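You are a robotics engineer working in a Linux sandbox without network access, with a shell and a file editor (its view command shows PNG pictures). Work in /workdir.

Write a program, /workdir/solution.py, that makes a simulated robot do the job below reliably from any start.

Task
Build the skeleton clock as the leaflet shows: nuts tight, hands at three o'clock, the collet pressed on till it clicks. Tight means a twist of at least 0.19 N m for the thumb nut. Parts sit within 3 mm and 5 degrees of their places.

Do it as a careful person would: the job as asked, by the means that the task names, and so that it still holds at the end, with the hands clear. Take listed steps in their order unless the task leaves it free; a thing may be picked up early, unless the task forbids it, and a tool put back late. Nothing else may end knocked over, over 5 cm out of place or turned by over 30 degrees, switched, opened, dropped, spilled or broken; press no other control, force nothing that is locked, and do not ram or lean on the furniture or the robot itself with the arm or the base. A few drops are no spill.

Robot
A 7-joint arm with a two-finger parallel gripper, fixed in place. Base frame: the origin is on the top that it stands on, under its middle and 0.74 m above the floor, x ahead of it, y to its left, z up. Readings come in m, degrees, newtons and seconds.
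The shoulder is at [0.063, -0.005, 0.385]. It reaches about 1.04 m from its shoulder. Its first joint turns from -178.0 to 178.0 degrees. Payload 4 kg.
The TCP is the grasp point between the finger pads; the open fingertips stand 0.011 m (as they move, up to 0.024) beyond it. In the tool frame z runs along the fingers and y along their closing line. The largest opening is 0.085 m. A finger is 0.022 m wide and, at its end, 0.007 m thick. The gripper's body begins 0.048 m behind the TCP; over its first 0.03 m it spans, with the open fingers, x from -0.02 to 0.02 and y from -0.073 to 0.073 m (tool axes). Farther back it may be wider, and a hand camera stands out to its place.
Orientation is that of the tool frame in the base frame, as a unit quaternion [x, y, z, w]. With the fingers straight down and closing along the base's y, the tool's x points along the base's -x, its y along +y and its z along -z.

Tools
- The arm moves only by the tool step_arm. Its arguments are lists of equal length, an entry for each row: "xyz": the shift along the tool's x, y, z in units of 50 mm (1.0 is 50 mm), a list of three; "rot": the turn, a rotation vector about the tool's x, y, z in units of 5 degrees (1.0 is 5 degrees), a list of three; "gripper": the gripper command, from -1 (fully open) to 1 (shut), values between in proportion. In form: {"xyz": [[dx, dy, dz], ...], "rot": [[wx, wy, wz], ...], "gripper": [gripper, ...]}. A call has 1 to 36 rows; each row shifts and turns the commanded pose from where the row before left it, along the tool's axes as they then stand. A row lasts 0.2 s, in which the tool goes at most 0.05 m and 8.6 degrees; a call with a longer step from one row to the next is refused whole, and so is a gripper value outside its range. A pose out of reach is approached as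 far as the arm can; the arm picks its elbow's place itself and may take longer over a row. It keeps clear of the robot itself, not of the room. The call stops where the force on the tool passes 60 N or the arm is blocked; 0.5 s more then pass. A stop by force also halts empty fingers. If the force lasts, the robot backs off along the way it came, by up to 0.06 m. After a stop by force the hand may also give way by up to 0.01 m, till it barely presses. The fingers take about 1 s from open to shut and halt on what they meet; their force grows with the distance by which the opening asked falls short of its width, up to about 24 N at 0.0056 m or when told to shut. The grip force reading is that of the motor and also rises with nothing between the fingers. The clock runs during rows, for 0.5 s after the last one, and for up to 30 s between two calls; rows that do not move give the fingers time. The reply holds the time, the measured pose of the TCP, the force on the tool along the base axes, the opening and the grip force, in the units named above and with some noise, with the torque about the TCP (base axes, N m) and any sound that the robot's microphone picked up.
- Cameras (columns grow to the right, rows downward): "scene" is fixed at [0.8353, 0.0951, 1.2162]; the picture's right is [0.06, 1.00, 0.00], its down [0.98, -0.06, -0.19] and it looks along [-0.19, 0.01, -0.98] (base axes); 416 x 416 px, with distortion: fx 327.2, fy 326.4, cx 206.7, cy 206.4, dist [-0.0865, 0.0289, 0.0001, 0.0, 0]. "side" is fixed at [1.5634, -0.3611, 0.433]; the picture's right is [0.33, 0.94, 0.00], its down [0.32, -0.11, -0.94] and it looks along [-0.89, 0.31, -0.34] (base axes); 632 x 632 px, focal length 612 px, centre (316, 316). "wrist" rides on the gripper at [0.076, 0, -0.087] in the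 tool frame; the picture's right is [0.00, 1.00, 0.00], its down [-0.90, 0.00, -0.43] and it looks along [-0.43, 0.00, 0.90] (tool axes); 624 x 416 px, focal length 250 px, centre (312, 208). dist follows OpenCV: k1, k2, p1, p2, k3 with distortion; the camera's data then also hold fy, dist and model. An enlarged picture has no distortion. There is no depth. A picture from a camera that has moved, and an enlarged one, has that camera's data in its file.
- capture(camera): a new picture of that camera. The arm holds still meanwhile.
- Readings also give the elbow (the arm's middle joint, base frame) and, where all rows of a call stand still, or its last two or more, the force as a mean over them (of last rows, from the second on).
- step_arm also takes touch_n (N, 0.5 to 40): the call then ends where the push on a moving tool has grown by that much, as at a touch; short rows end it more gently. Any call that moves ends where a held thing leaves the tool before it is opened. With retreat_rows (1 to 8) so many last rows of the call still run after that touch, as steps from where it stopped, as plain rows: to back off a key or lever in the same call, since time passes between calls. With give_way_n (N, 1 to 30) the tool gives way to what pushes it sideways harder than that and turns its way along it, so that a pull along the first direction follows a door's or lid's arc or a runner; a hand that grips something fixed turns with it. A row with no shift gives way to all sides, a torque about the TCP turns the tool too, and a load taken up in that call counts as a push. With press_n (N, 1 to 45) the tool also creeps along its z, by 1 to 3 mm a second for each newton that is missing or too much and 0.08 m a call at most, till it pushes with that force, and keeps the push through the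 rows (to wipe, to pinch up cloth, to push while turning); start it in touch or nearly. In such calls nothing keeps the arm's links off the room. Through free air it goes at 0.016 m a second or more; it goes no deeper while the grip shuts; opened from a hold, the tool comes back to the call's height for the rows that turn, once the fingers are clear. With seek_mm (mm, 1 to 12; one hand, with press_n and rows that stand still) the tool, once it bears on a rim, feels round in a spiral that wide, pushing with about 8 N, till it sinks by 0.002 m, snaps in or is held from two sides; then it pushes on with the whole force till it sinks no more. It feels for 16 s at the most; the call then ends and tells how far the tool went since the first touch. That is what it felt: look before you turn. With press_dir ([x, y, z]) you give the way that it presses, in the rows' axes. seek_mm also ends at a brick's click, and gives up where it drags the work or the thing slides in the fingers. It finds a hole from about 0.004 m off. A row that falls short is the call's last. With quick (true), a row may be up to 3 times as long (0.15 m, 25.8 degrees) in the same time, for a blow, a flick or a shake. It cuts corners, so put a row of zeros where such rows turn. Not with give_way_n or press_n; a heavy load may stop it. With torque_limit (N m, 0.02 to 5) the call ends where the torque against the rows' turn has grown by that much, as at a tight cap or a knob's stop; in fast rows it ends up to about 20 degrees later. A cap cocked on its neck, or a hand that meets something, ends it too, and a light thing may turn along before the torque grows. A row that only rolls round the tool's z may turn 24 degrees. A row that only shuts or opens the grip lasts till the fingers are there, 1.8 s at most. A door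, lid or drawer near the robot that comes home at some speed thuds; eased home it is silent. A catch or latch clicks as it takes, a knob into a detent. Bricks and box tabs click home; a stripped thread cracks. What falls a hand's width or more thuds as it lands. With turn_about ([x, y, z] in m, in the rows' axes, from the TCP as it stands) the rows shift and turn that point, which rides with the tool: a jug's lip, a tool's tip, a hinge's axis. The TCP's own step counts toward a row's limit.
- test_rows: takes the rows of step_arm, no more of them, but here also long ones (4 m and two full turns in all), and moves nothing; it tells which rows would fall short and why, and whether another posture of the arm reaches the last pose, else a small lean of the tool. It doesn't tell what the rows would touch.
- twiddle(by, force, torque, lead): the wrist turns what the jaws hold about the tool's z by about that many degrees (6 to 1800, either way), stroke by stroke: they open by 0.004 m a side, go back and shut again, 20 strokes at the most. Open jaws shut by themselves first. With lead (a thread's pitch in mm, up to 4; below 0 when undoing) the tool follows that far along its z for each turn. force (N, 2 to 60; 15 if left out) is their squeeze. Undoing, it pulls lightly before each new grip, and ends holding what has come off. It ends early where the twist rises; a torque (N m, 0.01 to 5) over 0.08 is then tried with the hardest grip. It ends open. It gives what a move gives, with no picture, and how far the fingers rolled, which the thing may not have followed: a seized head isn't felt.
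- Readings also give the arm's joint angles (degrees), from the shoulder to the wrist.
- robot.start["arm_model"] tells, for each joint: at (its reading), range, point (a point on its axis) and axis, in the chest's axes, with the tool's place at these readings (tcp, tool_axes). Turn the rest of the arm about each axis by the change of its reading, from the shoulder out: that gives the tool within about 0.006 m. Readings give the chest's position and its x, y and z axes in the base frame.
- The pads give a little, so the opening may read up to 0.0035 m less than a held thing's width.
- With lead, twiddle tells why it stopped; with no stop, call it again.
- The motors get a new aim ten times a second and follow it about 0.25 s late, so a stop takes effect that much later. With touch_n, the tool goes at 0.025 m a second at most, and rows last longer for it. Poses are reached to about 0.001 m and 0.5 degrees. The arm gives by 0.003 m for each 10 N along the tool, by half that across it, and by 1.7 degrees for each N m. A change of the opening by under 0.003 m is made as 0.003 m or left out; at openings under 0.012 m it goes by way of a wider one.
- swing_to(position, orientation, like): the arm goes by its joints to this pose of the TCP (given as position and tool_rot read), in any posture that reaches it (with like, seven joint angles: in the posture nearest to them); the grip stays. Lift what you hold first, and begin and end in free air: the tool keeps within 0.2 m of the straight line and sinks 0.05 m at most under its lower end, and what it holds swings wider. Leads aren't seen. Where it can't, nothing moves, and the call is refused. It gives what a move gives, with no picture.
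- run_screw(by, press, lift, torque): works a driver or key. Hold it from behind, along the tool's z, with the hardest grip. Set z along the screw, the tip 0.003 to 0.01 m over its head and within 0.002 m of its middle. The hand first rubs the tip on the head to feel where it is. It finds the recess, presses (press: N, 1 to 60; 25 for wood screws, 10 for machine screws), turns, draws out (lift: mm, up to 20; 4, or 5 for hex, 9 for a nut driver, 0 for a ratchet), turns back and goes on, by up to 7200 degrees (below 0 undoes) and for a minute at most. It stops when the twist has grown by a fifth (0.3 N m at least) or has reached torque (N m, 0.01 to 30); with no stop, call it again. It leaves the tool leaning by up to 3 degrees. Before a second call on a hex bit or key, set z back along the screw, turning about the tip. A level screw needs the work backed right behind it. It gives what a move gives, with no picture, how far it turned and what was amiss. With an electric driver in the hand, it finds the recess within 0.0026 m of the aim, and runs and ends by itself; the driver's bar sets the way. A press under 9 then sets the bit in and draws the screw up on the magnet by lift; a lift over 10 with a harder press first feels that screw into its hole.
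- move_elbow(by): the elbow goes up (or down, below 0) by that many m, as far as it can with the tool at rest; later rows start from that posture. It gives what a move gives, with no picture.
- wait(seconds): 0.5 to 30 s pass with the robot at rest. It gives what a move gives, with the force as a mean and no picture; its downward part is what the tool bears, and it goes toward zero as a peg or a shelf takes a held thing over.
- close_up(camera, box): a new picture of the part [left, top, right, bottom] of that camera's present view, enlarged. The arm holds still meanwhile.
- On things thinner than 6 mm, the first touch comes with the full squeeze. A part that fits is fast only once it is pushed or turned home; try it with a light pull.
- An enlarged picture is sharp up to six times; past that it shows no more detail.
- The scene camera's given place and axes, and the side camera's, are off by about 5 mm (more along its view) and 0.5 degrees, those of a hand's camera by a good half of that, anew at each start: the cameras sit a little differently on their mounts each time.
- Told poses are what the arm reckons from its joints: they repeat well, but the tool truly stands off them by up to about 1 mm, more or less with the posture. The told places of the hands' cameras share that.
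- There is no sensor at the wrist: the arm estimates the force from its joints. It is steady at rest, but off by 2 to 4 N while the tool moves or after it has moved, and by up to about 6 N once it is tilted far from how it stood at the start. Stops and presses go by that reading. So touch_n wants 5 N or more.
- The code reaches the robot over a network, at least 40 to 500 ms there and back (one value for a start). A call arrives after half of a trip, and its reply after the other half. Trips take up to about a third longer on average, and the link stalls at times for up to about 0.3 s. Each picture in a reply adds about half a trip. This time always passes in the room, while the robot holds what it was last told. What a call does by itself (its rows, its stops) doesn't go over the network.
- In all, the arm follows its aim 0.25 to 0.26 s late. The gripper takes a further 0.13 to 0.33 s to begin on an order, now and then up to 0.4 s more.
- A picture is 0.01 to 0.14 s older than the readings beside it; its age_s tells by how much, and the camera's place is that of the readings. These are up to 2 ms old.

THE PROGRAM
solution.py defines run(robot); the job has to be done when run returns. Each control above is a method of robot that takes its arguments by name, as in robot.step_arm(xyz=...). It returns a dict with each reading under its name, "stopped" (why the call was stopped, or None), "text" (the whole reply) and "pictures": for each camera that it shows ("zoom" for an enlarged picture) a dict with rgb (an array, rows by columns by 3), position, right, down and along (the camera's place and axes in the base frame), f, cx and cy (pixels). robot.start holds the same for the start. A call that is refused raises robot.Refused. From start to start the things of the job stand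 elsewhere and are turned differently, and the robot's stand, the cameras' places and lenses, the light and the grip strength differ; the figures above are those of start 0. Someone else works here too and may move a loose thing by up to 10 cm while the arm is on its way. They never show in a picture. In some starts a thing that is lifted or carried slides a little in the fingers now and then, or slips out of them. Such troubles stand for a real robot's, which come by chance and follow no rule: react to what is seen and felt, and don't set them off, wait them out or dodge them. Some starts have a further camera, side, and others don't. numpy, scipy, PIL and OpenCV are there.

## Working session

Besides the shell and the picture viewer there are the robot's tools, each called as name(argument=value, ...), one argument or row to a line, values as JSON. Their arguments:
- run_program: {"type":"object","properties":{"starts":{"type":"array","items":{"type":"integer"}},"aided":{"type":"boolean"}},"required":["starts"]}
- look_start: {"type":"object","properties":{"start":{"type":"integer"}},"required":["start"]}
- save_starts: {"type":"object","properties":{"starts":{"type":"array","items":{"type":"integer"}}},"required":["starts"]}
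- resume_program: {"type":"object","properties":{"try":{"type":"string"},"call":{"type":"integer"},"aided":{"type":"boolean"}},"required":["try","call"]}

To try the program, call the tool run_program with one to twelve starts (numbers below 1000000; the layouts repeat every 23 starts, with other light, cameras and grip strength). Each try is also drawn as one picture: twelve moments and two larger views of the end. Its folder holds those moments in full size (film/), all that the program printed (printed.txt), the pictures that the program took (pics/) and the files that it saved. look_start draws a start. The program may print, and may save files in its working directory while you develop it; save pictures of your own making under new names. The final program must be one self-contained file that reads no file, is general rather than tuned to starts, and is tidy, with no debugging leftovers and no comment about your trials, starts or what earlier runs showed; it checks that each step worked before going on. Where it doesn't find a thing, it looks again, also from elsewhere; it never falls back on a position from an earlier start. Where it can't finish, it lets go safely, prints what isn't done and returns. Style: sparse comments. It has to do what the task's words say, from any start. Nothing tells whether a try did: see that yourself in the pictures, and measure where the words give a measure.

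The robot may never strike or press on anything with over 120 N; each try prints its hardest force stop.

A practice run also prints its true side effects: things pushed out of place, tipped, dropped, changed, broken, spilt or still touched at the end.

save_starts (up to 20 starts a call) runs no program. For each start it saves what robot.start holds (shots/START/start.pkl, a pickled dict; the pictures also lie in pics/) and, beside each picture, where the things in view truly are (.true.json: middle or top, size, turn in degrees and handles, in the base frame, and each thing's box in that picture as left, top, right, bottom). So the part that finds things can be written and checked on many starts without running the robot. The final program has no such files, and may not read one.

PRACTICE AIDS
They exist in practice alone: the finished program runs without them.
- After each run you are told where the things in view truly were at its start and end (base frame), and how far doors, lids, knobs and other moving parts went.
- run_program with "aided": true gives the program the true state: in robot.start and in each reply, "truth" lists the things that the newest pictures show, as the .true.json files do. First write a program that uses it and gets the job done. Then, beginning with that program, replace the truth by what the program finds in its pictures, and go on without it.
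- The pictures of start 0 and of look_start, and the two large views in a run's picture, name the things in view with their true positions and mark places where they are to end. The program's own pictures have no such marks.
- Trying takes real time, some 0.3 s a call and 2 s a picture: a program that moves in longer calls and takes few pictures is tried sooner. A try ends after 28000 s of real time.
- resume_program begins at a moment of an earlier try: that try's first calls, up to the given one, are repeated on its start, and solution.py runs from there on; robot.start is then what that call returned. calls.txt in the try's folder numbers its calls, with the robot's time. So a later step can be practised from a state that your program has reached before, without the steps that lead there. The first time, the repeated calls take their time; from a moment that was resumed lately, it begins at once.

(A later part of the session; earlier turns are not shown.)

```bash
cd /workdir; cat src/b_vision.py
```

```text
# ---------------------------------------------------------------- seeing

class Picture:
    """A picture with its camera; blockers are the (shape, pose) pairs known to stand in view."""

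    def __init__(self, rgb, f, centre, T, blockers=()):
        self.rgb, self.f, self.centre, self.T, self.blockers = rgb, f, np.array(centre, float), T, list(blockers)
        self.sizes, self.tints, self.claimed = {}, {}, np.zeros(rgb.shape[:2], bool)

    @classmethod
    def taken(cls, shot):
        u, _, v = np.linalg.svd(np.array([shot['right'], shot['down'], shot['along']]).T)
        T = frame(u @ v, 1000 * np.array(shot['position']))
        return cls(shot['rgb'], shot['f'], (shot['cx'] - 0.5, shot['cy'] - 0.5), T)

    def project(self, points):
        q = (np.asarray(points) - self.T[:3, 3]) @ self.T[:3, :3]
        return q[..., :2] / np.maximum(q[..., 2:], 1) * self.f + self.centre

    def depth(self, points):
        return (np.asarray(points) - self.T[:3, 3]) @ self.T[:3, 2]

    def meet(self, uv, height):
        """Where a pixel's ray comes down to that height."""
        ray = self.T[:3, :3] @ (*(uv - self.centre) / self.f, 1)
        return self.T[:3, 3] + ray * (height - self.T[2, 3]) / min(ray[2], -0.05)

    def value(self, image, points):
        uv = self.project(points)
        u, v = np.round(uv * self.shows(uv)[:, None]).astype(int).T
        return image[v, u] * self.shows(uv)

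    def copy(self):
        return Picture(self.rgb, self.f, self.centre, self.T, self.blockers)

    def shows(self, uv, rim=3):
        return ((uv >= rim) & (uv < np.array(self.rgb.shape[1::-1]) - rim - 1)).all(-1)

    def scaled(self, point, grain):
        """The picture shrunk so that a pixel is about grain wide at point."""
        k = min(0, round(3 * np.log2(max(self.depth(point), 30) / self.f / grain)))
        if k not in self.sizes:
            scale = 2 ** (k / 3)
            rgb = cv2.resize(self.rgb, None, fx=scale, fy=scale, interpolation=cv2.INTER_AREA)
            self.sizes[k] = Picture(rgb, self.f * scale, (self.centre + 0.5) * scale - 0.5, self.T)
            self.sizes[k].blank(self.claimed)
        self.sizes[k].T, self.sizes[k].blockers = self.T, self.blockers
        return self.sizes[k]

    def blank(self, mask):
        if mask.any():
            self.claimed |= cv2.resize(np.uint8(mask), self.rgb.shape[1::-1], interpolation=cv2.INTER_NEAREST) > 0
            for view in self.sizes.values():
                view.blank(self.claimed)

    def claim(self, shape, T):
        """Takes the pixels of a thing that is found out of later searches."""
        view = self.scaled(carry(T, shape.middle), shape.pitch * 0.7)
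        self.blank(cv2.dilate(view.stencil(carry(T, shape.cloud[:, :3])), np.ones((5, 5) if shape.pitch < 3 else (2, 2), np.uint8)))

    def claim_hull(self, points):
        hull = cv2.convexHull(np.int32(np.clip(self.project(points), -9999, 9999)))
        self.blank(cv2.fillConvexPoly(np.zeros(self.claimed.shape, np.uint8), hull, 1))

    @cached_property
    def tone(self):
        """Colours with the shadows lifted and the hues weighed up."""
        tone = cv2.GaussianBlur(16 * np.sqrt(self.rgb + np.float32(10)), (0, 0), 0.8)
        return (1.22 * tone - 0.64 * tone.mean(2, keepdims=True)).astype(np.float32)

    @cached_property
    def green(self):
        """The pixels of the table's green, lit or in shadow."""
        level = np.log(cv2.GaussianBlur(self.rgb, (3, 3), 0.6) + np.float32(8))
        return (level @ np.float32(GREY) < -0.4) & (level[..., 1] > level[..., 0] - 0.03)

    @cached_property
    def coloured(self):
        return np.float32(self.green | (self.tinted(BRASS) > 0.5))

    @property
    def gradients(self):
        return cv2.Sobel(self.tone, -1, 1, 0, scale=1 / 8), cv2.Sobel(self.tone, -1, 0, 1, scale=1 / 8)

    @cached_property
    def field(self):
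        """The doubled direction of the edge at each pixel, of length 1 where it is plain."""
        gx, gy = self.gradients
        xx, yy, xy = (gx * gx).sum(2), (gy * gy).sum(2), (gx * gy).sum(2)
        return cv2.GaussianBlur(np.dstack([xx - yy, 2 * xy]) / (xx + yy + 4)[..., None], (0, 0), 0.9)

    def tinted(self, tint):
        if tint not in self.tints:
            level = np.log(self.rgb + np.float32(8)) @ np.float32(tint)
            free = level[::4, ::4][~self.claimed[::4, ::4]]
            usual = np.percentile(free if len(free) else level, 20 if tint == GREY else 50)
            hued = tint in (BRASS, BLUE)
            self.tints[tint] = np.clip((level - np.clip(usual, -0.2, 0.2) - 0.2) / 0.45, 0, 1) if hued else level - usual
        return self.tints[tint]

    def outline(self, shape, T):
        """The shape's visible edge points, with their pixels and their normals in the picture."""
        eye = self.T[:3, 3]
        points, tangents = shape.outline(carry(inv(T), eye), self.depth(T[:3, 3]) / self.f)
        points = carry(T, points)
        uv = self.project(points)
        step = self.project(points + 0.1 * tangents @ T[:3, :3].T) - uv
        length = norm(step, axis=1)
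        keep = self.shows(uv) & (length * self.depth(points) > 0.025 * self.f)
        for other, where in self.blockers:
            if other is not shape or norm(where[:3, 3] - T[:3, 3]) > shape.radius:
                keep[keep] = ~other.hides(carry(inv(where), points[keep]), carry(inv(where), eye))
        return points[keep], uv[keep], step[keep, ::-1] * (-1, 1) / length[keep, None]

    def nearest_edges(self, uv, normals, spread):
        """For each point, the distance along its normal to the likeliest edge, and a weight."""
        reach = np.arange(-int(3 * spread) - 3, int(3 * spread) + 4)
        line = uv[:, None] + reach[:, None] * normals[:, None]
        aside = normals[:, None, ::-1] * (1, -1)
        profile = sum(cv2.remap(self.tone, np.float32(line + k * aside), None, cv2.INTER_LINEAR,
                                borderMode=cv2.BORDER_REPLICATE) for k in (-1.5, 0, 1.5)) / 3
        slope = norm(profile[:, 2:] - profile[:, :-2], axis=2) / 2
        a, b, c = slope[:, :-2], slope[:, 1:-1], slope[:, 2:]
        peak = (b >= a) & (b > c)
        offset = reach[2:-2] + peak * 0.5 * (a - c) / np.minimum(a - 2 * b + c, -1e-6)
        weight = peak * b * b / (b * b + 4) * np.exp(-0.5 * (offset / spread) ** 2)
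        best = np.arange(len(uv)), weight.argmax(1)
        return offset[best], weight[best]

    def stencil(self, points, corner=(0, 0), size=None):
        """The pixels that these skin points cover, in a window of the picture."""
        mask = np.zeros(size or self.rgb.shape[:2], np.uint8)
        u, v = np.round(self.project(points) - corner).astype(int).T
        inside = (u >= 0) & (v >= 0) & (u < mask.shape[1]) & (v < mask.shape[0])
        mask[v[inside], u[inside]] = 1
        return cv2.morphologyEx(mask, cv2.MORPH_CLOSE, np.ones((3, 3), np.uint8))


def window(image, corner, size):
    (u, v), (h, w) = corner, size
    part = np.zeros((h, w, *image.shape[2:]), image.dtype)
    seen = image[max(v, 0):max(v + h, 0), max(u, 0):max(u + w, 0)]
    part[max(-v, 0):max(-v, 0) + seen.shape[0], max(-u, 0):max(-u, 0) + seen.shape[1]] = seen
    return part


def likeness(view, shape, T, slide):
    """How well the picture shows the shape at T, for each shift of up to slide pixels."""
    points, uv, normals = view.outline(shape, T)
    if len(points) < 12:
        return np.zeros((2 * slide + 1, 2 * slide + 1))
    corner = np.floor(uv.min(0)).astype(int) - 5
    size = tuple(np.ceil(uv.max(0) - corner).astype(int)[::-1] + 6)
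    area = corner - slide, np.add(size, 2 * slide)
    pattern = np.zeros((*size, 2), np.float32)
    u, v = np.round(uv - corner).astype(int).T
    pattern[v, u] = np.c_[normals[:, 0] ** 2 - normals[:, 1] ** 2, 2 * normals.prod(1)]
    pattern /= max(pattern.any(2).sum(), 25)
    free = ~window(view.claimed, *area)
    edges = cv2.matchTemplate(window(view.field, *area) * free[..., None], pattern, cv2.TM_CCORR)
    inside = view.stencil(carry(T, shape.painted), corner, size)
    halo = cv2.dilate(inside, np.ones((11, 11), np.uint8)) - cv2.dilate(inside, np.ones((3, 3), np.uint8))
    inside, halo = (np.float32(mask / max(mask.sum(), 1)) for mask in (inside, halo))
    if shape.tint is None:
        within, around = (cv2.matchTemplate(window(view.coloured, *area), mask, cv2.TM_CCORR) for mask in (inside, halo))
        return 1.3 * edges - np.maximum(within - shape.gloss, 0) + 0.5 * np.maximum(around - within - 0.4, 0)
    contrast = cv2.matchTemplate(window(view.tinted(shape.tint), *area) * free, inside - halo, cv2.TM_CCORR)
    return 0.9 * edges + 0.5 * np.clip(contrast, -1, 1)


def search(picture, shape, poses, reach, coarse=1.0):
    """Slides each pose up to reach across the table; gives (score, pose), best first."""
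    found = []
    for T in poses:
        middle = carry(T, shape.middle)
        view = picture.scaled(middle, shape.grain * coarse)
        slide = int(reach * view.f / max(view.depth(middle), 30)) + 1
        scores = likeness(view, shape, T, slide)
        v, u = np.unravel_index(scores.argmax(), scores.shape)
        moved = view.meet(view.project(middle) + (u - slide, v - slide), middle[2])
        found.append((float(scores[v, u]), at(*moved - middle) @ T))
    return sorted(found, key=lambda pair: -pair[0])


def rate(pictures, shape, T, pixel=None):
    views = [picture.scaled(carry(T, shape.middle), pixel or shape.grain * 0.5) for picture in pictures]
    return float(np.mean([likeness(view, shape, T, 0).max() for view in views]))


def sharpness(pictures, shape, T):
    """How closely the shape's edges lie on those in the pictures."""
    views = [picture.scaled(T[:3, 3], 0.2) for picture in pictures]
    outlines = [(view, *view.outline(shape, T)[1:]) for view in views]
    weights = [view.nearest_edges(uv, normals, 0.9)[1] for view, uv, normals in outlines if len(uv)]
    return np.concatenate([[0], *weights]).mean()


def freedom(shifts, turns, T=np.eye(4)):
    """The motions that a fit may make, by their likely sizes along and about the axes of T."""
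    return np.kron(np.eye(2), T[:3, :3]) * np.r_[shifts, np.radians(turns)]


FLAT = freedom((10, 10, 0.01), (0.001, 0.001, 8))
UPRIGHT = freedom((10, 10, 6), (0.05, 0.05, 8))
TIPPED = freedom((10, 10, 0.01), (15, 15, 15))
LOOSE = freedom((10, 10, 8), (15, 15, 15))


def fit(pictures, shape, T, free, first=None, last=0.25, mount=None):
    """Draws the shape's edges onto those in the pictures, at pixel sizes from first down to last.
    With mount, the freedom of the camera on its mount, the pictures' cameras are corrected too."""
    first = first or shape.grain
    last = min(first, max(last, min(picture.depth(T[:3, 3]) / picture.f for picture in pictures)))
    basis = np.zeros((12, 12))
    basis[:6, :6], basis[6:, 6:] = free, 0 if mount is None else mount
    total = np.zeros(12)
    for pixel in np.geomspace(first, last, 1 + int(np.ceil(np.log2(first / last) - 0.2))):
        for spread in (2.0, 1.3, 1.0):
            middle = carry(T, shape.middle)
            H, b = np.eye(12), -total
            for picture in pictures:
                view = picture.scaled(middle, pixel)
                points, uv, normals = view.outline(shape, T)
                if len(points):
                    offset, weight = view.nearest_edges(uv, normals, spread)
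                    R, eye = view.T[:3, :3], view.T[:3, 3]
                    g = np.c_[normals * view.f, -(normals * (uv - view.centre)).sum(1)] @ R.T / view.depth(points)[:, None]
                    J = np.c_[g, np.cross(points - middle, g), -g @ R, -np.cross(points - eye, g) @ R] @ basis
                    weight = weight / (3 * spread ** 2)
                    H, b = H + J.T @ (J * weight[:, None]), b + J.T @ (weight * offset)
            x = np.linalg.solve(H, b)
            total, step = total + x, basis @ x
            T = at(*middle + step[:3]) @ rotor(np.degrees(step[3:6])) @ at(*-middle) @ T
            if mount is not None:
                for picture in pictures:
                    picture.T = picture.T @ at(*step[6:9]) @ rotor(np.degrees(step[9:]))
    return T


def spins(shape, coarse):
    step = np.degrees(2.5 * shape.grain * coarse / shape.radius)
    return np.arange(0, shape.period, step) if shape.period else [0]


def standing(shape, spot, coarse=1.0):
    """Upright poses at every turn that looks different, with the middle over spot."""
    return [at(*spot) @ rz(a) @ at(*-shape.middle * (1, 1, 0)) for a in spins(shape, coarse)]


def grounded(shape, T):
    """The shape on the ground in the attitude of T, with its middle over the origin."""
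    T = frame(T[:3, :3]) @ at(*-shape.middle)
    return at(z=-carry(T, shape.cloud[:, :3])[:, 2].min()) @ T


def tumbled(shape, tilt, spin, count):
    """The shape on the ground in that attitude, facing count ways."""
    T = grounded(shape, ry(tilt) @ rz(spin))
    return [rz(a) @ T @ rz(-a * (shape.period < 360)) for a in np.linspace(0, 360, max(1, round(count)), endpoint=False)]


@lru_cache(maxsize=None)
def lying_poses(shape):
    """The poses in which the shape lies still on a flat top, other than upright."""
    faces = ConvexHull(shape.cloud[:, :3] - shape.cloud[:, :3].mean(0)).equations
    downs, found = faces[np.argsort(-faces[:, 3]), :3], []
    if shape.period < 360:
        downs = np.c_[flat(downs), 0 * downs[:, 1], downs[:, 2]]
    for i, down in enumerate(downs):
        if down[2] > -0.99 and (downs[:i] @ down < 0.95).all():
            count = min(48, 14 + shape.radius) * (1 if shape.period == 360 else flat(down))
            found += tumbled(shape, np.degrees(np.arccos(-down[2])), -bearing(down), count)
    return np.array(found)


@lru_cache(maxsize=None)
def leaning_poses(shape):
    poses = [T for tilt in range(15, 180, 15) for spin in spins(shape, 9 if shape.period == GEAR_PERIOD else 2.2)
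             for T in tumbled(shape, tilt, spin, 20 * np.sin(np.radians(tilt)))]
    heights = np.array([carry(T, shape.middle)[2] for T in poses])
    return np.array(poses)[heights < max(0.55 * shape.radius, heights.min() + 8)]


def fallen_near(picture, shape, spot, reach):
    """The few likeliest poses of a thing that has fallen over near spot."""
    poses = []
    for attitudes, free, coarse in ((lying_poses, FLAT, 0.9), (leaning_poses, TIPPED, 1.4)):
        rough = []
        for _, T in search(picture, shape, at(*spot) @ attitudes(shape), reach, coarse):
            if len(rough) < 4 and all(T[:3, 2] @ other[:3, 2] < 0.93 for other in rough):
                rough.append(T)
        for T in rough:
            T = fit([picture], shape, T, free, coarse * shape.grain, 0.8 * shape.grain)
            if shape.period == GEAR_PERIOD:
                T = max((T @ rz(a) for a in range(0, GEAR_PERIOD, 4)), key=partial(rate, [picture], shape))
            poses.append(fit([picture], shape, T, TIPPED, 0.6 * shape.grain, 0.5))
    return poses


def stitched(tiles):
    """One picture from enlarged parts of a fixed camera's view."""
    corners = np.array([np.round(-tile.centre) for tile in tiles]).astype(int)
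    size = corners.max(0) - corners.min(0) + tiles[0].rgb.shape[1::-1]
    whole = Picture(np.zeros((size[1], size[0], 3), np.uint8), tiles[0].f, -corners.min(0), tiles[0].T)
    for tile in tiles:
        k = tile.f / whole.f
        back = np.c_[k * np.eye(2), tile.centre - k * whole.centre]
        cv2.warpAffine(tile.rgb, back, tuple(size), whole.rgb, cv2.INTER_LINEAR | cv2.WARP_INVERSE_MAP,
                       cv2.BORDER_TRANSPARENT)
    return whole


def promising(picture, shape, spot, reach):
    """Whether there is anything of the shape's colour around spot that is not yet accounted for."""
    view = picture.scaled(spot, shape.grain)
    if view.depth(spot) < 30:
        return False
    half = int((reach + 3) * view.f / view.depth(spot)) + 1
    area = np.round(view.project(spot + shape.middle[2] * UP)).astype(int) - half, (2 * half, 2 * half)
    if shape.tint is None:
        marks = norm(window(view.field, *area), axis=2) > 0.5
    else:
        marks = window(view.tinted(shape.tint), *area) > (0.8 if shape.tint in (BRASS, BLUE) else 0.3)
    return (marks & ~window(view.claimed, *area)).sum() > 30


def plain(name):
    """The score from which a thing of this kind counts as seen."""
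    return 0.6 if SHAPES[name].tint else 0.33


def wrong_end(picture, T):
    """Whether a collet at T shows a dark bore where its dome should be, or the other way round."""
    ray = picture.T[:3, 3] - T[:3, 3]
    facing = ray @ T[:3, 2] / norm(ray)
    face = np.concatenate([r * circle(6 * r + 1) for r in range(5)]) + (COLLET_TOP - 0.5) * (facing > 0) * UP
    light = picture.value(picture.rgb[..., 0], carry(T, face))
    return abs(facing) > 0.55 and (np.percentile(light, 3) < 0.42 * np.median(light)) == (facing > 0)


def credit(pictures, name, T):
    """The rating of a find, less what speaks against it: having fallen over, a wrong end, or brass where steel should be."""
    shape = SHAPES[name]
    score = rate(pictures, shape, T) - (0.15 if name == 'bell' else 0.04) * (lean(T) > 7)
    if name == 'collet':
        score -= 0.5 * np.mean([wrong_end(picture, T) for picture in pictures])
    if shape.tint is None:
        skin = carry(T, shape.cloud[::9, :3])
        score -= 0.8 * np.mean([picture.value(picture.tinted(BRASS), skin).mean() for picture in pictures])
    return score


def merit(pictures, name, T):
    """How well close pictures from several sides bear a find out; 1 is the least that will do."""
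    scores = [credit([picture], name, T) / plain(name) for picture in pictures]
    return 0.21 * (min(scores) + np.mean(scores)) + 1.1 * sharpness(pictures, SHAPES[name], T)


def likeliest(picture, name, spot, reach, fallen):
    """The score and the pose of what is most like that kind of thing near spot."""
    shape, spot, rated = SHAPES[name], np.array(spot), [(0, None)]
    if not promising(picture, shape, spot, reach):
        return rated[0]
    poses = standing(shape, spot)
    if name == 'leaflet':
        ray = (picture.T[:3, 3] - spot) / norm(picture.T[:3, 3] - spot)
        poses = [T for T in poses if (T @ rx(60))[:3, 2] @ ray > 0.25]
    poses = [fit([picture], shape, T, FLAT, shape.grain, shape.grain / 3)
             for score, T in search(picture, shape, poses, reach + 2)[:2] if score > 0.5 * plain(name)]
    if fallen and shape.radius < 50:
        poses += fallen_near(picture, shape, spot, reach + 2)
    for T in poses:
        in_view = picture.shows(picture.project(carry(T, shape.cloud[::9, :3]))).mean()
        rated.append((credit([picture], name, T) * in_view - 0.1 * (shape.tint is None and lean(T) > 7), T))
    return max(rated, key=itemgetter(0))


def grid_cells(picture, names, centre, radius):
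    """Where to look for upright things within radius of centre: (name, spot, reach, weight)."""
    grid = at(centre[0], centre[1], 7) @ rz(bearing(picture.T[:2, 0]))
    for name in sorted(set(names)):
        reach = int(np.clip(35 * SHAPES[name].grain, 35, 160))
        count = (radius + reach - 1) // (2 * reach)
        for x, y in 2 * reach * (np.indices((2 * count + 1,) * 2).reshape(2, -1).T - count):
            if np.hypot(x, y) < radius + reach:
                yield name, tuple(carry(grid, (x, y, 0))), reach, 1.0


def busy_spots(picture, centre, radius, tint=None):
    """The unclaimed patches of that tint that are richest in corners: (spot, how rich against the richest)."""
    view = picture.scaled(centre, 1.3)
    gx, gy = view.gradients
    counted = ~view.claimed & ~cv2.erode(np.uint8(view.green), np.ones((5, 5), np.uint8)).astype(bool)
    xx, yy, xy = (cv2.GaussianBlur(a.sum(2) * counted, (0, 0), 2) for a in (gx * gx, gy * gy, gx * gy))
    corners = np.sqrt(np.maximum((xx + yy) / 2 - np.hypot((xx - yy) / 2, xy), 0))
    if tint:
        corners *= cv2.dilate(np.float32(view.tinted(tint) > 0.7), np.ones((5, 5), np.uint8))
    busy, peaks = cv2.GaussianBlur(corners * ~view.claimed, (0, 0), 7), []
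    while len(peaks) < (3 if tint == BLUE else 6) and busy.max() > (0.3 if tint else 1):
        v, u = np.unravel_index(busy.argmax(), busy.shape)
        spot = view.meet(np.array([u, v]), 22) - 15 * UP
        if flat(spot - centre) < radius:
            peaks.append((spot, busy[v, u]))
        cv2.circle(busy, (int(u), int(v)), 20, 0, -1)
    return [(spot, richness / peaks[0][1]) for spot, richness in peaks]


def busy_cells(picture, names, centre, radius):
    """Where to look for things however they lie."""
    for name in sorted(set(names)):
        for spot, richness in busy_spots(picture, centre, radius, SHAPES[name].tint):
            yield name, tuple(spot), 24, richness ** (0.2 if SHAPES[name].tint else 1)


def discover(picture, names, cells, surplus, fallen=False):
    """Finds things of these kinds in the cells, the plainest first: (score, name, pose)."""
    def evidence(cell):
        return (cells[cell][0] * cell[3] - plain(cell[0]) - surplus) * np.sqrt(SHAPES[cell[0]].radius)

    cells, names, found = {cell: likeliest(picture, *cell[:3], fallen) for cell in cells}, list(names), []
    while cells and evidence(max(cells, key=evidence)) > 0:
        name = max(cells, key=evidence)[0]
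        score, T = cells[max(cells, key=evidence)]
        found.append((score, name, T))
        names.remove(name)
        picture.claim(SHAPES[name], T)
        for cell, (_, other) in list(cells.items()):
            if cell[0] not in names:
                del cells[cell]
            elif other is not None and flat(other[:, 3] - T[:, 3]) < SHAPES[name].radius + SHAPES[cell[0]].radius + 30:
                cells[cell] = likeliest(picture, *cell[:3], fallen)
    return found


def upright_near(picture, shape, spot, reach):
    coarse = min(1, 2.5 / shape.grain)
    poses = [T for _, T in search(picture, shape, standing(shape, spot, coarse), reach, coarse)]
    poses = poses[:1] + [T for T in poses if T[:3, 0] @ poses[0][:3, 0] < 0][:1]
    return max((fit([picture], shape, T, FLAT, shape.grain * coarse, 0.5) for T in poses), key=partial(rate, [picture], shape))


def triangulate(pictures, shape, T):
    """The pose near T on which views from several sides agree."""
    middle = carry(T, shape.middle)
    A, b = 0.01 * np.eye(3), 0.01 * middle
    for picture in pictures:
        eye = picture.T[:3, 3]
        ray = carry(search(picture, shape, [T], 14, 0.7)[0][1], shape.middle) - eye
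        across = np.eye(3) - np.outer(ray, ray) / (ray @ ray)
        A, b = A + across, b + across @ eye
    T = fit(pictures, shape, at(*np.linalg.solve(A, b) - middle) @ T, LOOSE, 0.7 * shape.grain)
    for over in (np.eye(4), rx(180)):
        if lean(T @ over) < np.degrees(1.3 / shape.radius) + 1:
            T = fit(pictures, shape, levelled(T @ over) @ over, UPRIGHT, 0.5)
    if shape is SHAPES['nut']:
        T = max(T, fit(pictures, shape, T @ at(z=14.1) @ rx(180), UPRIGHT, 0.5), key=partial(sharpness, pictures, shape))
    return T


def swivelled(pictures, shape, T):
    """The likeliest attitudes of a round thing that has its middle where T puts it."""
    middle = carry(T, shape.middle)
    views = [picture.scaled(middle, shape.grain / 2) for picture in pictures]
    poses = [at(*middle) @ frame(pose[:3, :3]) @ at(*-shape.middle) for tilt in range(0, 181, 15)
             for pose in tumbled(shape, tilt, 0, 24 * np.sin(np.radians(tilt)))]
    return sorted(poses, key=lambda pose: -sum(likeness(view, shape, pose, 5).max() for view in views))[:4]


def register(pictures, shape, guess, mount):
    """The pose of a large flat thing in views from several sides, and the correction to the camera's seat."""
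    def attempt(T):
        views = [picture.copy() for picture in pictures]
        T = fit(views, shape, T, FLAT, 2.5, 1.2)
        T = fit(views, shape, T, freedom((10, 10, 0.4), (0.03, 0.03, 5)), 3.0, mount=mount)
        return rate(views, shape, T, 0.7) + rate(views, shape, T), T, inv(pictures[0].T) @ views[0].T

    turns = [guess @ rz(a) for a in (-2, 0, 2)]
    starts = [guess] + [search(picture, shape, turns, 50, 0.3)[0][1] for picture in pictures]
    best = max(map(attempt, starts), key=itemgetter(0))
    return max(best, *(attempt(at(*shift) @ best[1]) for shift in 5 * circle(6)), key=itemgetter(0))[1:]


def table_mask(picture, slate):
    """The pixels of the table's own colour, and those within its outline."""
    view = picture.scaled(slate[:3, 3], 5)
    colour = np.log(view.rgb + np.float32(8))
    hue = colour - colour.mean(2, keepdims=True)
    uv = view.project(carry(slate, circle(60) * (100, 165, 0) + (0, 36, 0)))
    u, v = np.round(uv[view.shows(uv)]).astype(int).T
    alike = np.uint8(norm(hue - np.median(hue[v, u], axis=0), axis=2) < 0.09)
    alike = cv2.morphologyEx(alike, cv2.MORPH_OPEN, np.ones((5, 5), np.uint8))
    _, labels, stats, _ = cv2.connectedComponentsWithStats(cv2.dilate(alike, np.ones((9, 9), np.uint8)))
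    within, areas = np.ones_like(alike), np.r_[0, stats[1:, cv2.CC_STAT_AREA]]
    if len(stats) > 1:
        hull = cv2.convexHull(cv2.findNonZero(np.uint8(areas[labels] > areas.max() / 25)))
        within = cv2.fillConvexPoly(0 * alike, hull, 1)
    return [cv2.resize(mask, picture.rgb.shape[1::-1], interpolation=cv2.INTER_NEAREST) > 0 for mask in (alike & within, within)]
```

```bash
cd /workdir; cat src/c_arm.py
```

```text
# ---------------------------------------------------------------- the arm

SHOULDER, UPPER_ARM, FOREARM, HAND = np.array([60.0, 0, 385]), 421.0, 314.0, 310.0
FOLDED, STRETCHED = 254.0, 723.0
MOUNT = frame(np.array([[0, 1, 0], [-0.9028, 0, -0.43], [-0.43, 0, 0.9028]]).T, (76.2, 0, -86.5))
OPEN, PAD = 85.0, 11.0


class Setback(Exception):
    """A step did not work out; the job takes it up again."""


class Gone(Setback):
    """A thing is not where it was thought to be."""


class Missing(Exception):
    """A part is nowhere to be seen."""


def tool_at(point, heading, tilt, roll=0.0):
    """The camera's side faces heading; the fingers lean that way by tilt and across it by roll."""
    return at(*point) @ rz(heading) @ rx(180 + roll) @ ry(tilt)


def azimuth(point):
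    return bearing(point[:2] - SHOULDER[:2])


def polar(T):
    """A tool pose as azimuth, radius, height, heading from the azimuth, tilt and roll."""
    tilt, roll = np.degrees([np.arctan2(T[2, 0], -T[2, 2]), np.arcsin(np.clip(-T[2, 1], -1, 1))])
    heading = wrap(bearing(T[:2, 1]) + 90 - azimuth(T[:, 3]))
    return np.array([azimuth(T[:, 3]), flat(T[:3, 3] - SHOULDER), T[2, 3], heading, tilt, roll])


def from_polar(turn, radius, height, heading=0.0, tilt=0.0, roll=0.0):
    return tool_at(carry(at(*SHOULDER[:2]) @ rz(turn), (radius, 0, height)), turn + heading, tilt, roll)


def wrist_of(T):
    return T[:3, 3] - HAND * T[:3, 2] - SHOULDER


def within_reach(T):
    """The pose, lowered or pushed outward as far as the arm's span demands."""
    wrist = wrist_of(T)
    sink = min(0, np.sqrt(max((STRETCHED - 0.1) ** 2 - flat(wrist) ** 2, 0)) - wrist[2])
    push = max(0, np.sqrt(max((FOLDED + 0.1) ** 2 - wrist[2] ** 2, 0)) / flat(wrist) - 1)
    return at(*push * wrist[:2], sink) @ T


def elbow_of(wrist):
    span = norm(wrist)
    rise = np.arccos(np.clip((UPPER_ARM ** 2 + span ** 2 - FOREARM ** 2) / (2 * UPPER_ARM * span), -1, 1))
    slope = np.arcsin(wrist[2] / span) + rise
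    return UPPER_ARM * np.r_[np.cos(slope) * wrist[:2] / flat(wrist), np.sin(slope)]


def reachable(T):
    wrist = wrist_of(T)
    if not FOLDED < norm(wrist) < STRETCHED or abs(bearing(wrist)) > 85 or abs(polar(T)[3]) > 155:
        return False
    return (wrist - elbow_of(wrist)) @ T[:3, 2] > FOREARM * np.cos(np.radians(108))


def sidelong(T):
    """How far the fingers lean out of the arm's plane."""
    x, y, _ = wrist_of(T)
    return np.degrees(np.arcsin(np.clip((x * T[1, 2] - y * T[0, 2]) / np.hypot(x, y), -1, 1)))


def forearm_sweep(T):
    """Points where the forearm may be; the elbow swings aside when the fingers lean sidelong."""
    wrist = wrist_of(T)
    forearm = np.linspace(wrist, elbow_of(wrist), 8)
    return SHOULDER + np.concatenate([carry(rotor(k * sidelong(T) * wrist / norm(wrist)), forearm) for k in (0, 0.7, 1.4)])


def fingertip(width):
    """How far the fingertips stand beyond the TCP."""
    return 11 + np.sqrt(57.15 ** 2 - (width / 2 - 5.35) ** 2) - 43.4


def hand_boxes(narrow, wide):
    """The room that the hand takes at openings from narrow to wide: corners in (x, |y|, z)."""
    a, b, tip = narrow / 2, wide / 2, fingertip(narrow)
    links = np.linspace((b + 32, tip - 37), (max(b + 32, 68), tip - 78), 4)
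    return np.array([
        [(-PAD, a, tip - 38), (PAD, b + 8, tip)],
        [(-PAD, a, tip - 38), (PAD, b + 14, tip - 11)],
        [(-20, a, -63), (20, b + 14, tip - 37)],
        *[[(-14, a, -98), (14, y, z)] for y, z in links],
        [(-38, 0, -140), (38, 43, -63)],
        [(-64, 0, -125), (98, 20, -72)],
        [(0, 0, -172), (80, 48, -138)],
        [(-48, 0, -360), (48, 48, -140)]])


@lru_cache(maxsize=None)
def finger_shape(width):
    s = Shape(1.0, None)
    for (x0, y0, z0), (x1, y1, z1) in hand_boxes(width, width)[:-3]:
        for a, b in ((y0, y1), (-y1, -y0)):
            s.block(np.array([(x0, a), (x1, a), (x1, b), (x0, b)]), z0, z1)
    return s


def gaps(boxes, points):
    """The distance of each point, given in the tool's frame, from the nearest box."""
    q = np.c_[points[:, 0], np.abs(points[:, 1]), points[:, 2]][:, None]
    return norm(np.maximum(np.maximum(boxes[:, 0] - q, q - boxes[:, 1]), 0), axis=2).min(1)


def lowest(boxes, T):
    up = T[2, :3]
    return T[2, 3] + (np.minimum(boxes[:, 0] * up, boxes[:, 1] * up)[:, ::2].sum(1) - abs(up[1]) * boxes[:, 1, 1]).min()


class Arm:
    """The robot, in the frame that its hand camera measures in."""

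    def __init__(self, robot):
        self.robot, self.skews, self.seating, self.opening = robot, [], np.eye(4), OPEN
        self.note(robot.start)

    def note(self, reply):
        self.reply = reply
        skew = np.median(self.skews[-9:], axis=0) if self.skews else 0
        self.T = frame(Rotation.from_quat(reply['tool_rot']).as_matrix(), 1000 * np.array(reply['position']) + skew)
        self.aim, self.width, self.push = self.T, 1000 * reply['grip_width'], reply['ft_force'][2]
        return reply

    def rows(self, poses, step=45.0, turn=8.0, rest=0):
        shifts, turns, T = [], [], self.aim
        for goal in poses:
            shift, spin = goal[:3, 3] - T[:3, 3], rotvec(inv(T) @ goal)
            n = int(max(norm(shift) / step, norm(spin) / turn)) + 1
            for _ in range(n):
                shifts.append((shift @ T[:3, :3] / n / 50).tolist())
                turns.append((spin / n / 5).tolist())
                T = at(*shift / n) @ T @ rotor(spin / n)
        return shifts + [[0.0] * 3] * rest, turns + [[0.0] * 3] * rest

    def move(self, *poses, step=45.0, turn=8.0, rest=0, **guard):
        """Goes through the poses in straight lines; gives the reason if it was stopped."""
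        shifts, turns = self.rows(poses, step, turn, rest)
        for i in range(0, len(shifts), 36):
            grip = [1 - 2 * self.opening / OPEN] * len(shifts[i:i + 36])
            self.note(self.robot.step_arm(xyz=shifts[i:i + 36], rot=turns[i:i + 36], gripper=grip, **guard))
            if self.reply['stopped']:
                return self.reply['stopped']
        if max(self.miss(poses[-1])) < 2.5:
            self.aim = midway(self.T, poses[-1])

    def shift(self, x=0.0, y=0.0, z=0.0, **how):
        return self.move(at(x, y, z) @ self.aim, **how)

    def miss(self, goal):
        return norm(goal[:3, 3] - self.T[:3, 3]), norm(rotvec(inv(self.T) @ goal))

    def settle(self, goal, within=0.5):
        for _ in range(3):
            distance, angle = self.miss(goal)
            if distance < within and angle < 0.35:
                break
            self.move(goal, step=15, rest=2)

    def lower(self, depth, step=4.0):
        """Goes down till it bears on something; tells whether it does."""
        goal, idle = self.aim[2, 3] - depth, self.push
        for _ in range(4):
            height = self.T[2, 3]
            if not self.shift(z=goal - self.aim[2, 3], step=step, rest=2, touch_n=8):
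                break
            if self.push > idle + 4 or self.T[2, 3] > height - 0.7:
                return True
        return self.push > idle + 2.5

    def back_off(self):
        """Goes up and toward the middle of the arm's span."""
        wrist = wrist_of(self.T)
        self.move(at(*np.clip((450 - norm(wrist)) / 2, -40, 80) * wrist[:2] / flat(wrist), 45) @ self.T, step=20)

    def straighten(self):
        """Raises the elbow where it has drifted aside."""
        if abs(self.reply['joint angles'][2]) > 30:
            self.note(self.robot.move_elbow(by=0.2))

    @property
    def flipped(self):
        return abs(self.reply['joint angles'][4]) > 100

    def unwind(self, T):
        """Takes up the arm's usual posture at a pose in free air."""
        self.note(self.robot.move_elbow(by=0.2))
        if max(self.miss(T)) > 5 or np.abs(self.reply['joint angles'])[[2, 4, 6]].max() > 45:
            usual = [float(azimuth(T[:, 3])), 35, 0, 60, 0, 85, 0]
            self.note(self.robot.swing_to(position=(T[:3, 3] / 1000).tolist(), like=usual,
                                          orientation=Rotation.from_matrix(T[:3, :3]).as_quat().tolist()))

    def seek(self):
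        """Feels round for a pin's way into the held thing."""
        self.shift(rest=3, press_n=8, seek_mm=4, press_dir=(-self.T[2, :3]).tolist())

    def press(self, force):
        """Pushes along the fingers; tells whether something clicked."""
        self.shift(rest=8, press_n=force)
        return any(sound in str(self.reply.get('heard')) for sound in ('click', 'snap'))

    def twiddle(self, angle, torque):
        """Screws a nut on; tells whether the twist rose to that torque."""
        self.note(self.robot.twiddle(by=angle, force=15, torque=torque, lead=1.0))
        self.opening = self.width
        return 'torque asked' in (self.reply['stopped'] or '')

    def grip(self, opening):
        self.opening = opening
        self.shift()

    def look(self, point=None, half=None):
        """A picture from the hand, enlarged to show about half mm around point."""
        box = np.array([0, 0, 624, 416])
        if point is not None:
            view = Picture(np.zeros((1, 1, 3)), 250, (312, 208), self.T @ MOUNT)
            size = np.clip(half * view.f / max(view.depth(point), 30), 42, 208) * np.array([1.5, 1])
            middle = np.clip(view.project(point), size, box[2:] - size)
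            box = np.round(np.r_[middle - size, middle + size])
        picture = Picture.taken(self.robot.close_up(camera='wrist', box=[int(v) for v in box])['pictures']['zoom'])
        self.T = picture.T @ inv(MOUNT)
        self.skews.append(self.T[:3, 3] - 1000 * np.array(self.reply['position']))
        picture.T = picture.T @ self.seating
        picture.blockers = [(finger_shape(round(self.width)), self.T)]
        return picture

    def overview(self):
        tiles = []
        for u, v in 136 * np.indices((3, 3)).reshape(2, -1).T:
            reply = self.robot.close_up(camera='scene', box=[int(u), int(v), int(u) + 144, int(v) + 144])
            tiles.append(Picture.taken(reply['pictures']['zoom']))
        return stitched(tiles)
```

```bash
cd /workdir; cat src/d_plan.py
```

```text
# ---------------------------------------------------------------- planning

# A place to pinch: its middle, its width, how far the fingers may pass it (0 in a mere grab), its faces' normal if flat.
Hold = namedtuple('Hold', 'point width depth normal', defaults=[None])
# A way to be rid of a held thing: its goals for a grasp, and the costs of the steps that follow, at least and by goal.
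Way = namedtuple('Way', 'goals most_tilt detour sequel', defaults=[78, 0, lambda goal: 0])
HUB, FOOT = Hold((0, 0, 40), 12, 10), Hold((0, 0, 6), 12, 7)
BOSS = [Hold((0, 0, 6.3), 14, 4.5), Hold((0, 0, 8.3), 14, 3), Hold((0, 0, 3), 14, 3), Hold((0, 0, 5), 10, 4.5, UP)]
HOLDS = {
    'pillar': [Hold((0, 0, 36), 15.8, 14), Hold((0, 0, 42), 15.8, 7), Hold((0, 0, 24), 48, 6, UP)],
    'nut': [Hold((0, 0, 7), 24.8, 4.5), Hold((0, 0, 4.5), 24.8, 4.5), Hold((0, 0, 5.9), 11.7, 7, UP)],
    'collet': [Hold((0, 0, 6.6), 13.8, 4.5), Hold((0, 0, 4), 13.8, 4.5), Hold((0, 0, 6.6), COLLET_TOP, 4.5, UP)],
    'barrel': [HUB, Hold((0, 0, 15.3), 71.4, 7)],
    'copper gear': [HUB, FOOT, Hold((0, 0, 22), 61.4, 7)],
    'brass gear': [HUB, FOOT, Hold((0, 0, 27), 51.4, 7)],
    'escape gear': [HUB, FOOT, Hold((0, 0, 32), 43, 7)],
    'anchor': [HUB, Hold((0, 0, 44), 12, 4.5), Hold((0, 0, 16), 12, 10)],
    'bell': [Hold((0, 0, 24.5), 14, 3), Hold((0, 0, 4), 51.4, 3)],
    'hour hand': BOSS,
    'minute hand': BOSS,
    'plate': [Hold((0, -22, 2), 12, 4.5, (1, 0, 0))],
    'ring': [Hold((0, -22.7, 8.5), 6, 4.5, (1, 0, 0)), *[Hold((x, 0, 8.5), 6, 4.5, (0, 1, 0)) for x in (-23, 23)]],
}
PLAY = 7.0
DEPTHS = [(11, 14), (11, 10), (11, 7), (11, 4.5), (8, 6), (8, 4.5), (11, 3), (6, 4.5), (8, 3), (5, 3), (4, 2), (11, 0.5)]
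MOST_TILT = dict.fromkeys(HOLDS, 46) | {'nut': 3, 'plate': 27, 'ring': 27}
OVERHANG = {'plate': 10, 'collet': 7.5, 'nut': 6}  # how far the fingers may reach below a thing that they put down


@lru_cache(maxsize=None)
def bulk(name):
    shape = SHAPES[name]
    _, first = np.unique(np.floor(shape.cloud[:, :3] / (1.6 * shape.pitch)), axis=0, return_index=True)
    return shape.cloud[first, :3]


def stand_points():
    plate = np.mgrid[0:134:7, -128:223:7, 68:101:16].reshape(3, -1).T
    column = [circle(30) * 55 + (60, 0, z) for z in range(100, 440, 15)]
    foot = [circle(100) * 125 + (0, 0, z) for z in range(0, 68, 10)]
    return np.concatenate([plate, *column, *foot])


class Thing:
    def __init__(self, name, T, doubt=5.0):
        self.name, self.shape, self.T, self.doubt = name, SHAPES[name], T, doubt
        self.fitted, self.moved, self.trouble = False, False, 0

    @property
    def middle(self):
        return carry(self.T, self.shape.middle)

    @property
    def points(self):
        return carry(self.T, bulk(self.name))

    def obstacle(self, snug):
        """Its points, and the margin to keep from them; in a snug place the leaflet's edges may be brushed."""
        if self.name == 'tray':
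            return (self.points - 0.5 * UP, 0.0) if snug else (self.points - 2.5 * UP, 2.0)
        if self.name == 'leaflet' and snug:
            return self.middle + 0.96 * (self.points - self.middle), 0.0
        return self.points, 0.0 if snug else self.doubt + 4 * (self.name == 'leaflet')


def clearance(places, thing):
    return flat(places[:, None] - thing.points[::3]).min(1)


class Room:
    """What the hand has to keep clear of: things, points that it has bumped into, and poses that it could not take."""
    STAND = stand_points()

    def __init__(self, things=(), bumps=(), barred=(), snug=False):
        self.barred, self.snug = barred, snug
        self.parts = [(self.STAND, 4.0)] + [(bump, 1.0) for bump in bumps] + [t.obstacle(snug) for t in things]
        self.balls = np.array([(*p.mean(0), norm(p - p.mean(0), axis=1).max() + margin) for p, margin in self.parts])
        self.tall = [t.points[t.points[:, 2] > 120] for t in things if t.name == 'leaflet']

    def crowding(self, T, boxes, least=0.7, easy=8.0):
        """A cost for nearness to things, infinite where the hand comes nearer than least."""
        back, cost = inv(T), 0.0
        if any(norm(T[:3, 3] - pose[:3, 3]) < 30 and norm(rotvec(back @ pose)) < 13 for pose in self.barred):
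            return np.inf
        low, high = boxes[:, 0].min(0), boxes[:, 1].max(0)
        low[1] = -high[1]
        for i in np.nonzero(gaps(boxes, carry(back, self.balls[:, :3])) < self.balls[:, 3] + easy)[0]:
            points, margin = carry(back, self.parts[i][0]), self.parts[i][1]
            points = points[((points > low - easy - margin) & (points < high + easy + margin)).all(1)]
            gap = gaps(boxes, points).min(initial=1e3) - margin
            if gap < least:
                return np.inf
            cost += max(0, easy - gap) ** 2 / 8
        if wrist_of(T)[2] < -60 and any(cdist(points, forearm_sweep(T)).min() < 55 for points in self.tall):
            return np.inf
        return cost

    def clear(self, T, boxes, least):
        return self.crowding(T, boxes, least, least) < np.inf

    def in_sight(self, eye, point):
        ray = eye - point
        for points, _ in self.parts:
            along = (points - point) @ ray / (ray @ ray)
            if ((norm(points - point - np.outer(along, ray), axis=1) < 14) & (along > 0.25) & (along < 1)).any():
                return False
        return True

    def route(self, start, goal, boxes, wound, laden):
        """Poses from start, with the wrist wound that far, to goal: up, across and down.
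        A laden hand keeps as low as is clear, and does not swing out over the table's edge."""
        def pose(place, height):
            return within_reach(from_polar(*place[:2], height, *place[3:]))

        def passable(place, height):
            return lowest(boxes, pose(place, height)) > least and self.clear(pose(place, height), boxes, 10)

        def column(end, height):
            """Where to go up or down, so as to miss the stand's overhang."""
            for out in (0, 15, 30, 50, 80):
                foot = end + (0, out, 0, 0, 0, 0)
                if all(stand.clear(from_polar(*foot[:2], z, *foot[3:]), boxes, 0.5) for z in np.linspace(end[2], height, 6)):
                    return foot
            return end

        stand, ends = Room(), (polar(start), polar(goal))
        ends[0][3] = wound + wrap(ends[0][3] - wound)
        least = 64 if flat(goal[:, 3] - start[:, 3]) > 160 else 18
        for height in max(start[2, 3], goal[2, 3]) + np.array([0, 20, 45, 75, 110, 150, 200, 260]):
            a, b = (column(end, height) for end in ends)
            change = np.abs(b - a) * (np.radians(max(a[1], b[1])), 1, 0, 5, 5, 5)
            places = np.linspace(a, b, int(max(norm(change[:2]), norm(change[3:])) / 38) + 2)
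            if laden:
                chord = np.cos(np.radians(b[0] - a[0]) / 2) / np.cos(np.radians(places[:, 0] - (a[0] + b[0]) / 2))
                places[:, 1] = np.maximum(places[:, 1] * chord, np.minimum(places[:, 1], 400))
            if all(passable(place, height) for place in places[1:-1]):
                if all(self.clear(pose(place, height), boxes, 0.5) for place in (a, b)):
                    break
        levels = np.arange(height, start[2, 3] if laden else height, -10)
        needs = [min(takewhile(partial(passable, place), levels), default=height) for place in places[1:]]
        across = list(map(pose, places, np.maximum.accumulate([*needs, height])))
        way_out, way_in = ([from_polar(*foot)] if foot[1] > end[1] else [] for foot, end in zip((a, b), ends))
        return way_out + across + way_in + [goal]


def squared(held, hold):
    """The pose in the tool that a thing takes once the fingers have shut on it."""
    axis = held[:3, :3] @ (UP if hold.normal is None else hold.normal)
    point = carry(held, hold.point)
    turn = swing(axis, axis * ((1, 0, 1) if hold.normal is None else (0, 1, 0)))
    return at(point[0], 0, point[2]) @ turn @ at(*-point) @ held


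class Grasp:
    """A tool pose at a thing, with the thing's pose in the tool and where it is to go."""

    def __init__(self, thing, hold, tool):
        self.thing, self.hold, self.tool, self.held = thing, hold, tool, inv(tool) @ thing.T
        askew = np.arccos(min(1, ((squared(self.held, hold) * self.held)[:3, :3].sum() - 1) / 2))
        span = hold.width + 2 * hold.depth * np.tan(askew)
        self.opening = float(np.clip(span + PLAY, 14, OPEN))
        self.boxes = hand_boxes(min(span + 2.2, OPEN), self.opening + 1)
        self.origin, self.tries, self.doubted = thing.T, 0, False
        self.cost, self.goal, self.aside = 0.0, None, False

    def weigh(self, room, extra):
        """Adds up what the grasp costs; tells whether the hand can get there and away."""
        self.cost += extra + awkwardness(self.tool) + room.crowding(self.tool, self.boxes)
        passing = at(z=22) @ self.tool, within_reach(at(z=50) @ self.tool), self.tool @ self.retreat(25)
        return self.cost < np.inf and all(reachable(T) and room.clear(T, self.boxes, 0.7) for T in passing)

    def retreat(self, gap):
        """The way back along the fingers till their tips are that far short of the thing."""
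        points = carry(self.held, bulk(self.thing.name))
        return at(z=points[np.abs(points[:, 0]) < 25, 2].min() - gap - fingertip(self.hold.width))


def awkwardness(T):
    heading, tilt, roll = polar(T)[3:]
    crouch = max(0, 400 - norm(wrist_of(T))) * max(0, tilt) / 1500
    return (heading / 50) ** 2 + abs(tilt) / 8 + (sidelong(T) / 15) ** 2 + abs(roll) + crouch


def pinches(thing, hold, floor, heading, tilt, roll):
    """The grasps from that direction that are clear of the thing's other pieces and of the floor, the deepest first."""
    for across, depth in DEPTHS:
        if depth <= hold.depth and (across == PAD or tilt):
            offset = at((PAD - across) * np.sign(tilt), 0, depth - fingertip(hold.width))
            grasp = Grasp(thing, hold, tool_at(carry(thing.T, hold.point), heading, tilt, roll) @ offset)
            if not (reachable(grasp.tool) and reachable(at(z=22) @ grasp.tool)):
                break
            if lowest(grasp.boxes, grasp.tool) > floor + 1.4:
                if gaps(grasp.boxes, carry(grasp.held, bulk(thing.name))).min() > 0.5:
                    grasp.cost = 0.5 * (PAD - across) + 6 * (1 - depth / hold.depth)
                    grasp.held = squared(grasp.held, hold)
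                    yield grasp


def headings(thing, hold, roll):
    """The headings from which the hold can be pinched with that roll."""
    if hold.normal is not None:
        normal = thing.T[:3, :3] @ hold.normal
        return [bearing(normal) + a for a in (-90, 90) if abs(normal[2]) < 0.5 and abs(roll) < 10]
    if 12 < lean(thing.T) < 168:
        axis = thing.T[:3, 2]
        cosine = np.tan(np.radians(roll)) * axis[2] / flat(axis)
        return [bearing(axis) + 90 + side * np.degrees(np.arccos(cosine)) for side in (1, -1) if abs(cosine) < 1]
    tippable = thing.name == 'pillar' and thing.points[:, 2].min() < 4 and abs(roll) > 10
    return [azimuth(thing.middle) + a for a in range(-150, 151, 15) if tippable or not roll]


def grasps(thing, room, tilt, roll):
    floor = min(thing.points[:, 2].min(), TRAY_TOP + 1) if thing.name == 'plate' else thing.points[:, 2].min()
    for rank, hold in enumerate(HOLDS[thing.name]):
        if rank and lean(thing.T) < 12 and thing.name not in ('ring', 'pillar') and not room.snug:
            break
        for heading in headings(thing, hold, roll):
            for grasp in islice(pinches(thing, hold, floor, heading, tilt, roll), None if room.snug else 1):
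                if grasp.weigh(room, 3 * rank):
                    yield grasp
                    break


def grabs(thing, room, tilt, roll):
    """Grasps that just shut on a thing however it lies, and leave it to turn between the fingers."""
    points, tip = thing.points, fingertip(0)
    for heading in azimuth(thing.middle) + np.arange(-90, 91, 15):
        for depth, across in product((12, 8, 5, 2, -1, -4), (0, 6, 9.5)):
            tool = tool_at(points.mean(0), heading, tilt, roll) @ at(across * np.sign(tilt), 0, depth - tip)
            if not (reachable(tool) and reachable(at(z=22) @ tool)):
                break
            x, y, z = carry(inv(tool), points).T
            between, caught = y[(np.abs(x) < PAD + 1) & (z < tip + 1)], ((np.abs(x) < PAD - 1) & (z < tip - 2.5)).mean()
            if caught > 0.02 and np.ptp(between) < 72:
                tool = tool @ at(y=(between.min() + between.max()) / 2)
                back = inv(thing.T) @ tool
                grasp = Grasp(thing, Hold(carry(back, (0, 0, tip - 3)), np.ptp(between), 0, back[:3, 1]), tool)
                grasp.boxes = hand_boxes(0, grasp.opening + 1)
                if lowest(grasp.boxes, tool) > points[:, 2].min() + 1 and grasp.weigh(room, 2 / caught + grasp.opening / 6):
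                    yield grasp
                    break


def seats(pose, grasp):
    """The poses that will do for the held thing at its seat."""
    return [pose @ rz(a) for a in range(0, 360, 360 if grasp.thing.shape.period == 360 else 15)]


def rests(spots, slant, grasp):
    """Poses in which the held thing rests on one of the spots, leaning by slant, or else as it lay."""
    across = grasp.held[1, :3] * (1, 1, 0)
    if slant is None or norm(across) > 0.5:
        T = frame(grasp.origin[:3, :3]) if slant is None else rotor(slant * across / norm(across))
        T = grounded(grasp.thing.shape, rz(-90 - bearing((T @ inv(grasp.held))[:2, 1])) @ T)
        for spot, heading in product(spots, range(-90, 91, 30)):
            yield at(*spot) @ rz(azimuth(spot) + heading) @ T


@lru_cache(maxsize=None)
def rolled(shape, down):
    """The turn that a thing makes when it is let go with that side down."""
    points = shape.cloud[:, :3]
    corners, now = points[ConvexHull(points).vertices] - points.mean(0), np.array(down) / norm(down)
    for _ in range(60):
        lever = np.cross(corners[(corners @ now).argmax()], now)
        now = carry(rotor(2 * lever / (norm(lever) + 1e-9)), now)
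    return swing(now, np.array(down))


def settled(shape, T):
    """Where a thing that is let go at T comes to rest, allowing for a little more lean."""
    if lean(T) < 3:
        return T
    middle, floor = carry(T, shape.middle), carry(T, shape.cloud[::3, :3])[:, 2].min()
    T = rotor(6 * np.cross(UP, T[:3, 2]) / flat(T[:3, 2] + 1e-9)) @ T
    return at(*middle[:2], floor) @ grounded(shape, T @ rolled(shape, tuple(np.round(-T[2, :3], 2))))


def best_goal(grasp, way, room, bound=np.inf):
    """The cost and the pose of the way's handiest goal, if that costs less than bound."""
    def possible(goal):
        floor = carry(goal, bulk(grasp.thing.name))[:, 2].min() - OVERHANG.get(grasp.thing.name, 0)
        return 180 - lean(goal @ back) <= way.most_tilt and lowest(grasp.boxes, goal @ back) > floor + 0.7

    best, back = (bound, None), inv(grasp.held)
    goals = [(awkwardness(goal @ back), goal) for goal in takewhile(possible, way.goals(grasp))]
    for cost, goal in sorted(goals, key=itemgetter(0)):
        tool = goal @ back
        if cost < best[0] and all(map(reachable, (tool, at(z=70) @ tool, tool @ at(z=-45)))):
            cost += room.crowding(tool, grasp.boxes)
            if cost < best[0]:
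                best = min(best, (cost + way.sequel(goal), goal), key=itemgetter(0))
    return best


def plan(thing, ways, room, heading=0, rolls=(0, -5, 5, -9, 9, -22, 22, -29, 29), source=grasps):
    """The handiest grasp for any of the ways, for a hand that has that heading now."""
    @lru_cache(maxsize=None)
    def options(tilt, roll):
        found = [grasp for T in poses for grasp in source(Thing(thing.name, T), room, tilt, roll)]
        for grasp in found:
            grasp.cost += abs(polar(grasp.tool)[3] - heading) / 60
        return sorted(found, key=lambda grasp: grasp.cost)[:None if thing.shape.period == 360 else 4 * len(poses)]

    poses = [thing.T] + [thing.T @ at(z=48) @ rx(180)] * bool(thing.name == 'pillar' and lean(thing.T) > 45)
    slants = product(range(-50, 66, 5), rolls)
    slants = sorted((abs(tilt) / (4 if lean(thing.T) < 12 else 8) + abs(roll), tilt, roll) for tilt, roll in slants)
    least, best = np.inf, None
    for way, (bound, tilt, roll) in product(ways, slants):
        for grasp in options(tilt, roll) if way.detour + bound < least else ():
            cost, goal = best_goal(grasp, way, room, least - way.detour - grasp.cost)
            if goal is not None:
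                least, best, grasp.goal, grasp.aside = way.detour + grasp.cost + cost, grasp, goal, way.detour > 0
    if best:
        thing.T, best.thing, best.cost = best.origin, thing, least
    return best


def ways_for(thing, seat, spots, room):
    """To the seat; else to a spot where it stands up; else to one from which it can be stood up next."""
    def stands(goal):
        return 0 if lean(settled(thing.shape, goal)) < 12 else np.inf

    def rightable(goal):
        T = settled(thing.shape, goal)
        sides = np.r_[T[:3, 2], T[2, :2] * (thing.shape.period == 360)]
        key = tuple(np.round(np.r_[carry(T, thing.shape.middle) / 10, 3 * sides]))
        if key not in known:
            known[key] = plan(Thing(thing.name, T), ways[:6], room, rolls=[0])
        askew = abs(wrap(bearing(T[:2, 2]) - azimuth(T[:, 3]))) / 4 + abs(polar(T)[1] - 450) / 10
        return abs(lean(T) - lean(goal)) / 2 + (0 if known[key] else 50 + lean(T) / 2 + askew)

    known, aside = {}, partial(partial, rests, spots)
    ways = [Way(partial(seats, seat), MOST_TILT[thing.name], 0), Way(aside(0), detour=25)]
    ways += [Way(aside(slant), detour=35 + abs(slant) / 4, sequel=stands) for slant in (40, -40, 22, -22)]
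    ways += [Way(aside(side * slant), detour=60 + slant / 4, sequel=rightable)
             for slant in (55, 72, 90, 100) for side in (1, -1) if lean(thing.T) > slant + 20]
    return ways + [Way(aside(None), detour=95, sequel=rightable)]
```

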